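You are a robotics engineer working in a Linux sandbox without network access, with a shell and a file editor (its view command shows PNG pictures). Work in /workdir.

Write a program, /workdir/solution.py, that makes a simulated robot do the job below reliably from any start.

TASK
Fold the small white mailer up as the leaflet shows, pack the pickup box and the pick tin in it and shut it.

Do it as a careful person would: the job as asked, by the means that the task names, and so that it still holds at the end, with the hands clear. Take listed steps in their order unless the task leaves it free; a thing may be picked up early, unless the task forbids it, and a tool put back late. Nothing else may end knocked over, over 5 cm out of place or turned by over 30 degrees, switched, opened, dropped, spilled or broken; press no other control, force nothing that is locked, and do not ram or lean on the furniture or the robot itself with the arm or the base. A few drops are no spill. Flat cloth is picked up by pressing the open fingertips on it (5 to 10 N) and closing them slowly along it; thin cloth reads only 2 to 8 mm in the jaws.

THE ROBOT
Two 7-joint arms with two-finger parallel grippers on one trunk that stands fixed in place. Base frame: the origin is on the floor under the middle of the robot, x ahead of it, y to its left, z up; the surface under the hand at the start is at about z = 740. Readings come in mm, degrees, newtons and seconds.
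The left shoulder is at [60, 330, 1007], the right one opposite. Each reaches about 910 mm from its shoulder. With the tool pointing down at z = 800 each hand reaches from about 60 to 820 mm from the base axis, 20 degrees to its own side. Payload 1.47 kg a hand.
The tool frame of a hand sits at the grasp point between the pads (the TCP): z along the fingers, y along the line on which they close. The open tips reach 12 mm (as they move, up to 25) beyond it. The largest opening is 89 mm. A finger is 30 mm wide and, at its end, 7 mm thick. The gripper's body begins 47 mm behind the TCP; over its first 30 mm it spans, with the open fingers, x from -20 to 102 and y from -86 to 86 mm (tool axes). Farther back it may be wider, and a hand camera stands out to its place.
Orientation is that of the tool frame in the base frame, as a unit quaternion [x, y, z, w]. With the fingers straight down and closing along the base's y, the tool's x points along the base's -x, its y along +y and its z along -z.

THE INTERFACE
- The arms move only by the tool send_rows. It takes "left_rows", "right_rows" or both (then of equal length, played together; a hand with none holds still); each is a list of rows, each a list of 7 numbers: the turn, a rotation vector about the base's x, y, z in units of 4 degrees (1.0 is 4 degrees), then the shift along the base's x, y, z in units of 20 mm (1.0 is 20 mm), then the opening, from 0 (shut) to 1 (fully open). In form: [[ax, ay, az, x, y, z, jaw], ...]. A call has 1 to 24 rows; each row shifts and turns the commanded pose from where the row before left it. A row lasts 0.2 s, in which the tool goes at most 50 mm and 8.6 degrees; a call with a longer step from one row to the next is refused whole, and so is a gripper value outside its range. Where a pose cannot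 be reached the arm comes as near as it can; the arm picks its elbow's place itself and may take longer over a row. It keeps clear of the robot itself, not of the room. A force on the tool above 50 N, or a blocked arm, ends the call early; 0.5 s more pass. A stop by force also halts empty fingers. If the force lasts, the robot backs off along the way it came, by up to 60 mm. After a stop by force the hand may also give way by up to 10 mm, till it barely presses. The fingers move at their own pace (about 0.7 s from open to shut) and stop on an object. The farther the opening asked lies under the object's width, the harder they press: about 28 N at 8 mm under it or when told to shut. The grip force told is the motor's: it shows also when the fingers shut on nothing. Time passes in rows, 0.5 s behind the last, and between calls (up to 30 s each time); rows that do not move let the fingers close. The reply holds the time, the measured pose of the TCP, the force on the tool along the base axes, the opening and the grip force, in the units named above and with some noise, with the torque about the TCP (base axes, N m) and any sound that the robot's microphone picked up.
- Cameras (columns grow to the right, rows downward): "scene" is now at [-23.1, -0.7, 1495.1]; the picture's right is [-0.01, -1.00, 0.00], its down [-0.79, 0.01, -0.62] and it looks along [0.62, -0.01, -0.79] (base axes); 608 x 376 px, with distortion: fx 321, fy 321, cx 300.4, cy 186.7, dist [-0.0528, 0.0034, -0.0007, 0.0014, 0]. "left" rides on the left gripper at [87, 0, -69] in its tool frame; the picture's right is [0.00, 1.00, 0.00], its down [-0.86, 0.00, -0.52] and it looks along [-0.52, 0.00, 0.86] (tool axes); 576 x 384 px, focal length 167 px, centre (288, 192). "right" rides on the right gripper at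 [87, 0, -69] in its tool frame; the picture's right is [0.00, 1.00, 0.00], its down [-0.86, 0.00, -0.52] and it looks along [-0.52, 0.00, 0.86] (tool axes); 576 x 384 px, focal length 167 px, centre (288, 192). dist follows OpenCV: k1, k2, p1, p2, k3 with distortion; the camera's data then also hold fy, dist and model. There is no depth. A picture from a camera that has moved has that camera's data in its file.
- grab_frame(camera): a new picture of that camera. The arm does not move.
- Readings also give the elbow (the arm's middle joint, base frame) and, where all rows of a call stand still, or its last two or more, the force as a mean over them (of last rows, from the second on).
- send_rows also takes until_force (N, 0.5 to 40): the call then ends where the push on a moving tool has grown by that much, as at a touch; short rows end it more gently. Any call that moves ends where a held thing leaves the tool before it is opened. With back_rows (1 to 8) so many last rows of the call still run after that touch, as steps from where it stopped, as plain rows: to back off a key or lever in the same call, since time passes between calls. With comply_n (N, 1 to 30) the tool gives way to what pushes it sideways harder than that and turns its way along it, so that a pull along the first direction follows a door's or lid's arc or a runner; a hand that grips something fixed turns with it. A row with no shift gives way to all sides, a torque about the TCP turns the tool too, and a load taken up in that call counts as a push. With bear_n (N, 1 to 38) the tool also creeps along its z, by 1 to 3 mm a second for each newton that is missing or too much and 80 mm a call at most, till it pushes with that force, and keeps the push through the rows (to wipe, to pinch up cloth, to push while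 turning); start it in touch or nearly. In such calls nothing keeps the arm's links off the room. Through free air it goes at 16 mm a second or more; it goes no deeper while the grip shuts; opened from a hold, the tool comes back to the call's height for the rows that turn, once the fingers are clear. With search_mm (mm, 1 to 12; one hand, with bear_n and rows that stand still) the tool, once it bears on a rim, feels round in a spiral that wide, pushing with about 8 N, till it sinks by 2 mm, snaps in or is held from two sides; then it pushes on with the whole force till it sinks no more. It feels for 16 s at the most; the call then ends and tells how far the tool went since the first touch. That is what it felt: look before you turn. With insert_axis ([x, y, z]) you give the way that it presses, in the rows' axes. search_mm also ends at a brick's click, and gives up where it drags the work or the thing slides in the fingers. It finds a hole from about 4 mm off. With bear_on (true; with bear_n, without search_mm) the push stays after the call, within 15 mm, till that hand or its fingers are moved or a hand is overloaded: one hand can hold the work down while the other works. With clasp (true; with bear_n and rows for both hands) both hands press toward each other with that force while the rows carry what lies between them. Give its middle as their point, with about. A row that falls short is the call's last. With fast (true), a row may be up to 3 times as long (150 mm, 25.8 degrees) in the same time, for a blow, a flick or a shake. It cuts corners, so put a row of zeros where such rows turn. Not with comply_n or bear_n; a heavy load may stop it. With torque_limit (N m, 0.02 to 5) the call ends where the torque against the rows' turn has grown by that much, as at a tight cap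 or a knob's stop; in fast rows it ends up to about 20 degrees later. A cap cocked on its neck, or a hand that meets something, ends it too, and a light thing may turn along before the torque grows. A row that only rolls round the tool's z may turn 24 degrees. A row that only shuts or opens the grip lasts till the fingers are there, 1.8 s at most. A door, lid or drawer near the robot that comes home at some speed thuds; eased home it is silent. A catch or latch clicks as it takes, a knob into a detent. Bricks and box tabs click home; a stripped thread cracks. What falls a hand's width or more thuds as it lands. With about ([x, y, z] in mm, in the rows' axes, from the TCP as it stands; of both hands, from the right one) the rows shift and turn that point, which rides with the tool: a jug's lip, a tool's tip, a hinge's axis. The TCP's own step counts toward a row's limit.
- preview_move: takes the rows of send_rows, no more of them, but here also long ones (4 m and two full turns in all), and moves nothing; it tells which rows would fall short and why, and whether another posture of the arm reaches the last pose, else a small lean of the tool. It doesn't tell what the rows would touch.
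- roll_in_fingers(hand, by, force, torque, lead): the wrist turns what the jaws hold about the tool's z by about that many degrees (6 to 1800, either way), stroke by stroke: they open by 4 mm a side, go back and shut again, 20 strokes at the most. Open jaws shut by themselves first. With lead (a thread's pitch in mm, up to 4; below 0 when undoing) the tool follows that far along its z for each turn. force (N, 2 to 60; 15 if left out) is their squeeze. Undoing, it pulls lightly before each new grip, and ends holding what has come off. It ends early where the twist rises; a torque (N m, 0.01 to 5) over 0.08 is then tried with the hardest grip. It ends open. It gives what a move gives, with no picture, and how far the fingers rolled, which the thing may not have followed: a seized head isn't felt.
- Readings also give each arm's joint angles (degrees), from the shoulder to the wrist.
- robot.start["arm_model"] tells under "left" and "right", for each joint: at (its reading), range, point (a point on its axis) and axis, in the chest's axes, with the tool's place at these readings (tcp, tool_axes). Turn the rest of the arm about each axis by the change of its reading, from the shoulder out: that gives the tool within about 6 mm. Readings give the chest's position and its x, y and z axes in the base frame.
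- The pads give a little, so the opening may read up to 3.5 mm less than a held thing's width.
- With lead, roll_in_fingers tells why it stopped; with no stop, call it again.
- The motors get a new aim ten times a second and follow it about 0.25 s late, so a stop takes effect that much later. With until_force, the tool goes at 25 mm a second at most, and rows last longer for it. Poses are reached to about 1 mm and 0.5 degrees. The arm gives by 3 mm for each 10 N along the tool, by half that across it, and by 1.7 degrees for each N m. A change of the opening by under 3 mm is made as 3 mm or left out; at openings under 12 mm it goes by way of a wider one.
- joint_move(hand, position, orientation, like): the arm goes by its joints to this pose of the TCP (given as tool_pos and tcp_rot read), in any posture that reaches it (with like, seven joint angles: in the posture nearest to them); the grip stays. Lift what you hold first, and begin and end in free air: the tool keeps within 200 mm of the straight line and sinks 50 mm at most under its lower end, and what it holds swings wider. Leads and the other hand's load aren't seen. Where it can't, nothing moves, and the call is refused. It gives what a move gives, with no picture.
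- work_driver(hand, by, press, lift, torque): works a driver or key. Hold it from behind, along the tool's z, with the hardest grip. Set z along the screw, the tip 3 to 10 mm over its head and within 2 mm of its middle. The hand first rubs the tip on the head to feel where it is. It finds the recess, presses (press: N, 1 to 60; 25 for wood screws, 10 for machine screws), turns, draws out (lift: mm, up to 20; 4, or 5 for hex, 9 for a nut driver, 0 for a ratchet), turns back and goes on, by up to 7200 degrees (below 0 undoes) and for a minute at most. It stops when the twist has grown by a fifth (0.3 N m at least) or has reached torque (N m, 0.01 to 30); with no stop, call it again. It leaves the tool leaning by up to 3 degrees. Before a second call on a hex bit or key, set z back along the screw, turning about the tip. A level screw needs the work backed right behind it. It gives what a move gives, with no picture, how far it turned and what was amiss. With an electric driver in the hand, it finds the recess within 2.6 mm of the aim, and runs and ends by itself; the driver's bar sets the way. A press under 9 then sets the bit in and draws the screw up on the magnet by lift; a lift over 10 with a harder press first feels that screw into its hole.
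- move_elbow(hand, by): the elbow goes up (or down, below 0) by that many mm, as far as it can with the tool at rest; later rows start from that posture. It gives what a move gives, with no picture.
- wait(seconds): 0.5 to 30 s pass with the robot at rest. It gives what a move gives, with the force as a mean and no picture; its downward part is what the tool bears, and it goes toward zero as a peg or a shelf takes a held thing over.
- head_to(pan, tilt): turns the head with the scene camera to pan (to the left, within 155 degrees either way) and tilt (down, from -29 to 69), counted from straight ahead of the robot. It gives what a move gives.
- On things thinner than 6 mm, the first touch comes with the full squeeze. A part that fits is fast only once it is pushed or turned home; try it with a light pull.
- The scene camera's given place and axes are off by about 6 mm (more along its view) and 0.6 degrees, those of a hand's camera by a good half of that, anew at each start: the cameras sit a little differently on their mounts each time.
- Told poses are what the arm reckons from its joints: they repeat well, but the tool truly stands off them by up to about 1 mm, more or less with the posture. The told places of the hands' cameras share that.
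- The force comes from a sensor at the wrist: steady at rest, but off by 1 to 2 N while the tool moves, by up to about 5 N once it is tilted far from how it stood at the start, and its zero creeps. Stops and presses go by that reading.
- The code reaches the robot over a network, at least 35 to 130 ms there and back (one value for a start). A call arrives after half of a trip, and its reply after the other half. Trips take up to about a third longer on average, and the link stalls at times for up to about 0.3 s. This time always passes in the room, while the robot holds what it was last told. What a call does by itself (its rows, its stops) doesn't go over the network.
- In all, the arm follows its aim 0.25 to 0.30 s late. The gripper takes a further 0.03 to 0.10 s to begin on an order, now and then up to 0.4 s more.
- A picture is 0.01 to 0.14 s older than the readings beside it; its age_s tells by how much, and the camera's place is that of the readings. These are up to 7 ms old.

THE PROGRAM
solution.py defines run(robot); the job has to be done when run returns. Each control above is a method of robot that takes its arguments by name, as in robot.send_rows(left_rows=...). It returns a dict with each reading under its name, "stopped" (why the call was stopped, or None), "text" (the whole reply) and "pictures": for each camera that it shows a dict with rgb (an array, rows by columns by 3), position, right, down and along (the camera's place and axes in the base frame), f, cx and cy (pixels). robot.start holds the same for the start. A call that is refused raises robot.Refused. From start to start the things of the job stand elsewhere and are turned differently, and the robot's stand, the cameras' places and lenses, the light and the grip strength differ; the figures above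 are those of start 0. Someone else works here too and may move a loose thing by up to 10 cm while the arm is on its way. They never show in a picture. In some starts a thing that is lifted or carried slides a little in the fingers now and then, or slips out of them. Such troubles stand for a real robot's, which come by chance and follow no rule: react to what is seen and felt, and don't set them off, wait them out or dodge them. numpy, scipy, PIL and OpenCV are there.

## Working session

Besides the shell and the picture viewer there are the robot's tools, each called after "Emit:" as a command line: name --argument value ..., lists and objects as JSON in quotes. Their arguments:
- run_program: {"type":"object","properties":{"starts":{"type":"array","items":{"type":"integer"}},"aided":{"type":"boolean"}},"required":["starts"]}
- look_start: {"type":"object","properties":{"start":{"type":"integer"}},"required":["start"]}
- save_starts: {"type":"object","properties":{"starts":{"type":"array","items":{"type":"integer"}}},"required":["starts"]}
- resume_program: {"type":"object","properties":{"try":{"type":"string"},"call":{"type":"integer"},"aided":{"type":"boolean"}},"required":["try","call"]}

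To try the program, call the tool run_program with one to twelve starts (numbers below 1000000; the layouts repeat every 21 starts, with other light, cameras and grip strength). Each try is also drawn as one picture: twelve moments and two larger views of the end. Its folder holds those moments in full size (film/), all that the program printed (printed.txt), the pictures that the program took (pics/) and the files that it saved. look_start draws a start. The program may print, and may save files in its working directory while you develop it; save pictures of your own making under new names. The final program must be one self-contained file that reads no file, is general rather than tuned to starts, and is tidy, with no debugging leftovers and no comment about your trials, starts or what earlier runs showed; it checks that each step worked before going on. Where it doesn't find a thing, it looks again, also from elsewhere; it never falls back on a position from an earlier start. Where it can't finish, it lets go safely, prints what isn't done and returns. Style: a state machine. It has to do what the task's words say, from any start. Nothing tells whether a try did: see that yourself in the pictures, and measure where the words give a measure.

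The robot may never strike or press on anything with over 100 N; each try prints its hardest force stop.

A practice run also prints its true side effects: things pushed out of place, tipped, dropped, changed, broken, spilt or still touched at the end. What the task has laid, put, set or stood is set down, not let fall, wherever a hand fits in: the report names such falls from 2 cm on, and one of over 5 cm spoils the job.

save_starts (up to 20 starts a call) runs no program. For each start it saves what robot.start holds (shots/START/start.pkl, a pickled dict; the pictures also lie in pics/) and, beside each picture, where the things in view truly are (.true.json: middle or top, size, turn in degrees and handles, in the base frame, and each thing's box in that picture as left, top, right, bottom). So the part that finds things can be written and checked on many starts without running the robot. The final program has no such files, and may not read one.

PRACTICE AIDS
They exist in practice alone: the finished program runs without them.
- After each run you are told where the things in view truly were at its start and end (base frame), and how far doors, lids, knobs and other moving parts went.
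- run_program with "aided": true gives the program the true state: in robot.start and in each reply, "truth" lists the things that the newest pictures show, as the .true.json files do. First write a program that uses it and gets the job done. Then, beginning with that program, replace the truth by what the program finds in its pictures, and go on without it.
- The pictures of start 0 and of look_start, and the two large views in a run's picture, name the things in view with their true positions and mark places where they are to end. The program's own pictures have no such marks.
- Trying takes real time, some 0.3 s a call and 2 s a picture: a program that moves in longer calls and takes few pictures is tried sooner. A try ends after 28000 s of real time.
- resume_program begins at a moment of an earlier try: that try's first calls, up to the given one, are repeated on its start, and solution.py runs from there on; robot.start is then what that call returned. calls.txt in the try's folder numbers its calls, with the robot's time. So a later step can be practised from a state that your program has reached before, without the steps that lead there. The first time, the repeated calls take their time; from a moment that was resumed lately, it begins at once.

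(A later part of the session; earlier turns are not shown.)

View /workdir/m079_pack.png

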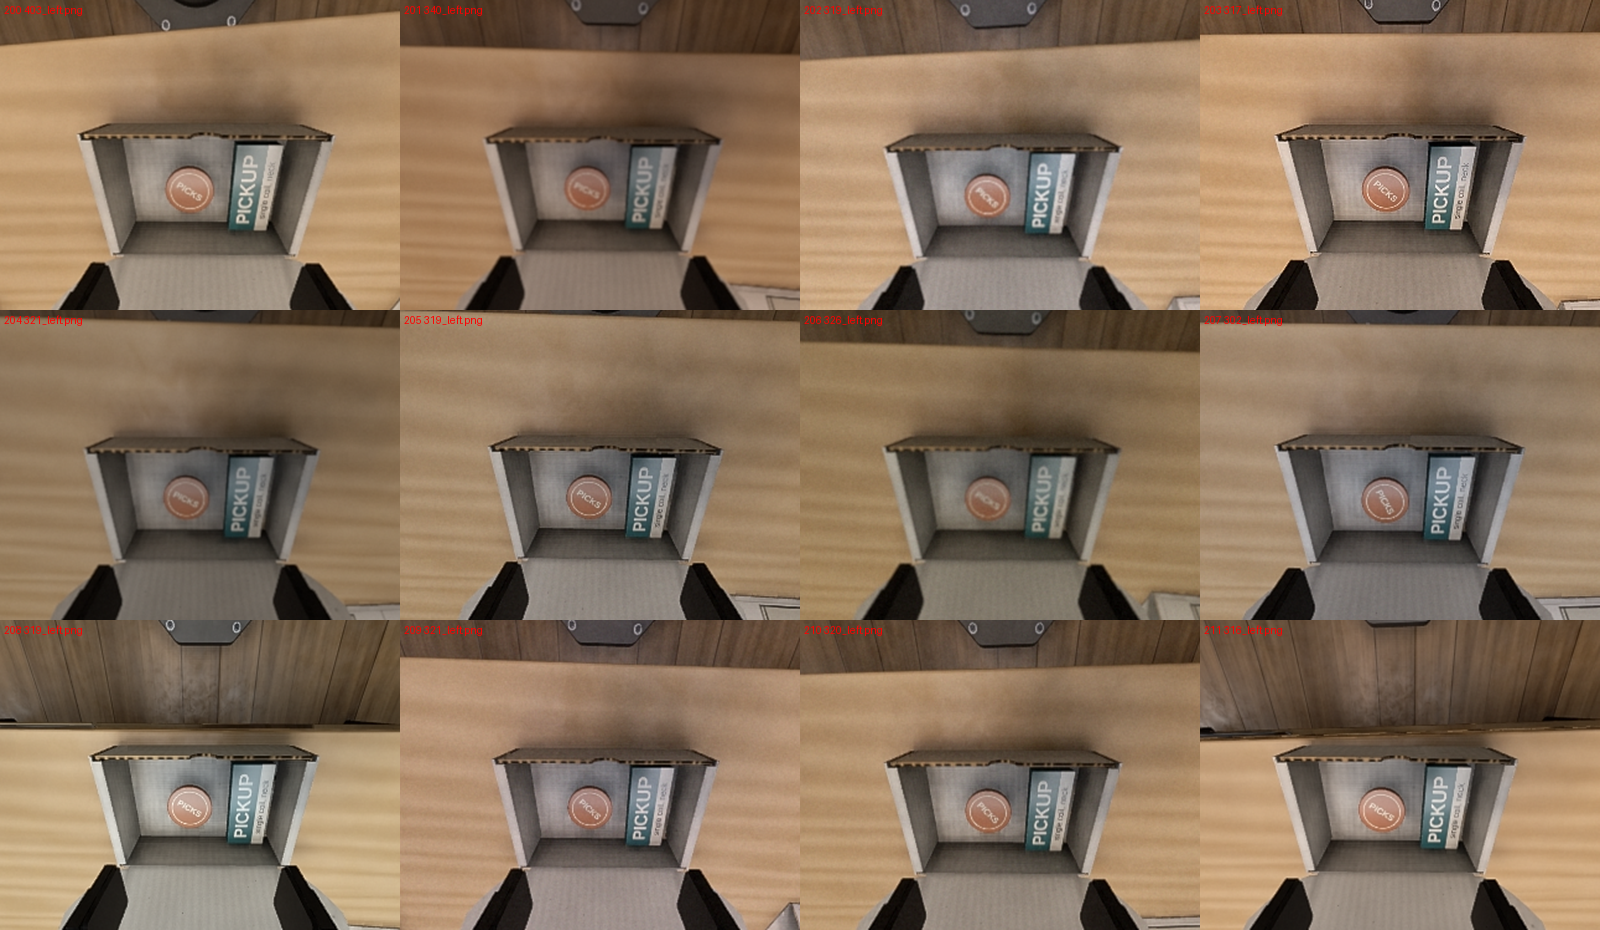

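```bash
cd /workdir && cmp solution.py runs/079_start211/solution.py && echo "identical to tested" ; grep -nE "open\(|imread|imwrite|pickle|\.save\(|np\.load|truth|DEV|start [0-9]|trial|TODO|debug" solution.py; grep -nE "^import|^from|print\(" solution.py; python3 -m pyflakes solution.py 2>/dev/null | head; sed -n 1,25p solution.py; tail -60 solution.py
```

```text
identical to tested
7:import math
8:import re
9:from collections import Counter
10:from dataclasses import dataclass
11:from enum import Enum, auto
12:from typing import NamedTuple
14:import cv2
15:import numpy as np
16:from scipy.optimize import least_squares
17:from scipy.spatial.transform import Rotation
740:    def footprint(self, item, place):
744:        return bool((grown(self.footprint(item, place), 1) & room).any())
916:                print(f"{self.state.name}: {trouble}")
920:                    print("Not done:", ", ".join(state.name for state in list(State)[self.state.value - 1:-1]))
924:        print("The mailer is folded, packed and shut.")
1026:                    print(f"While letting go: {trouble}")
1097:                others = sum(self.layout.footprint(other, at) for other, at in self.items.items() if other is not item)
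"""Folds the small white mailer as its leaflet shows, packs the pickup box and the pick tin, and shuts it.

Lengths are in mm, angles in degrees, forces in N. Most moves are written in the mailer's frame: its origin
lies on the table under the middle of the base, u (x) points to the lid, v (y) to the left and z up;
w is the distance from the middle toward the side that is being worked on.
"""
import math
import re
from collections import Counter
from dataclasses import dataclass
from enum import Enum, auto
from typing import NamedTuple

import cv2
import numpy as np
from scipy.optimize import least_squares
from scipy.spatial.transform import Rotation

TABLE = 740.0
X, Y, Z = np.eye(3)
LEFT, RIGHT = 1, -1
HANDS = (LEFT, RIGHT)
NAME = {LEFT: "left", RIGHT: "right"}


                   RIGHT: [Way(), Way(), self.carried(arms.aim(RIGHT), goal)]})
        self.mailer = arms.frame = goal
        self.fold_wing(RIGHT)
        arms.shift(RIGHT, -2 * Z)
        arms.go(LEFT, beside_lid(LEFT, 92, 62, 20, 40), beside_lid(LEFT, 92, 150, 20, 40, step=40))
        self.fold_wing(LEFT)
        self.leave_wing(LEFT)
        return State.SHUT_LID

    def shut_lid(self):
        arms = self.arms

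        def rear_pad(fold, clear, slope, step=15):
            point = on_flap(92, fold, 37, clear)
            return spanning(point, point - 40 * backward(slope), step)

        def front_pad(fold, clear, slope):
            point = on_flap(92, fold, 33, clear)
            return spanning(point + 50 * backward(slope), point, 15)

        def on_top(tilt, slope, step=6):
            point = on_lid(tilt, 78, 0, -1.5)
            return spanning(point, point - 36 * backward(slope), step)

        # While the right hand keeps the lid up, the left creases the flap and takes it over.
        first = rear_pad(0, 20, 0, 40)
        arms.go(LEFT, Way(first.tip + (-40, 170, 0)), first.but(tip=first.tip + 120 * Y), first,
                *(rear_pad(*station) for station in ((0, 3, 0), (15, 0, 0), (30, 0, 0), (50, 0, 0), (70, 0, 0),
                                                     (85, 0, -8), (104, 0, -15))))
        arms.go(LEFT, rear_pad(75, 0, 0), rear_pad(50, 5, 5), rear_pad(40, 14, 8))
        arms.go(LEFT, front_pad(45, 12, 8), front_pad(60, 4, 8), front_pad(80, 0, 8), front_pad(95, 0, 8),
                over_crease(92, 108))
        self.leave_wing(RIGHT)

        # The right hand backs the mailer up as the left brings the lid down and the flap in behind the front wall.
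        stop = against(vec(55.5, 0, 38), X, tool(vec(-0.55, 1.1, -1), X))
        arms.go(RIGHT, stop.but(tip=stop.tip + (30, -150, 60)), Way(stop.tip + 20 * X), Way(stop.tip + 2 * X, step=10))
        arms.go(LEFT, *(over_crease(*station) for station in ((80, 110), (65, 110), (50, 113), (40, 115), (32, 116),
                                                              (26, 116), (21, 115))))
        self.folds.update(lid=90, flap=90)
        arms.go(LEFT, on_top(16, -27), on_top(10, -13), on_top(4, 4), on_top(0, 12), on_top(-4, 12).but(rows=3))
        arms.go(LEFT, on_top(10, 12), on_top(40, 12, 20), Way((0, 150, 170), upright(-Y)))
        arms.go(RIGHT, Way(stop.tip + (20, -40, 20)), Way(stop.tip + (10, -170, 100)))
        return State.PRESS_LID

    def press_lid(self):
        """Presses the lid home, feels whether it lies on the rim, and looks whether it stays shut."""
        arms = self.arms
        self.park_both({LEFT: -160, RIGHT: 90})
        self.look_from_above(LEFT, 170)
        arms.go(LEFT, Way((-30, 0, 150), jaw=0))
        arms.press(LEFT, (-30, 0, RIM), upright(-X), 7)
        require(arms.tip(LEFT)[2] < RIM + 4, "the lid does not go right down")
        require(self.bare([self.look_from_above(LEFT, 170)], {"lid": 50, "flap": 30}), "the lid sprang open")
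        self.park(LEFT, -160)
        return State.DONE


def run(robot):
    Job(robot).run()
```

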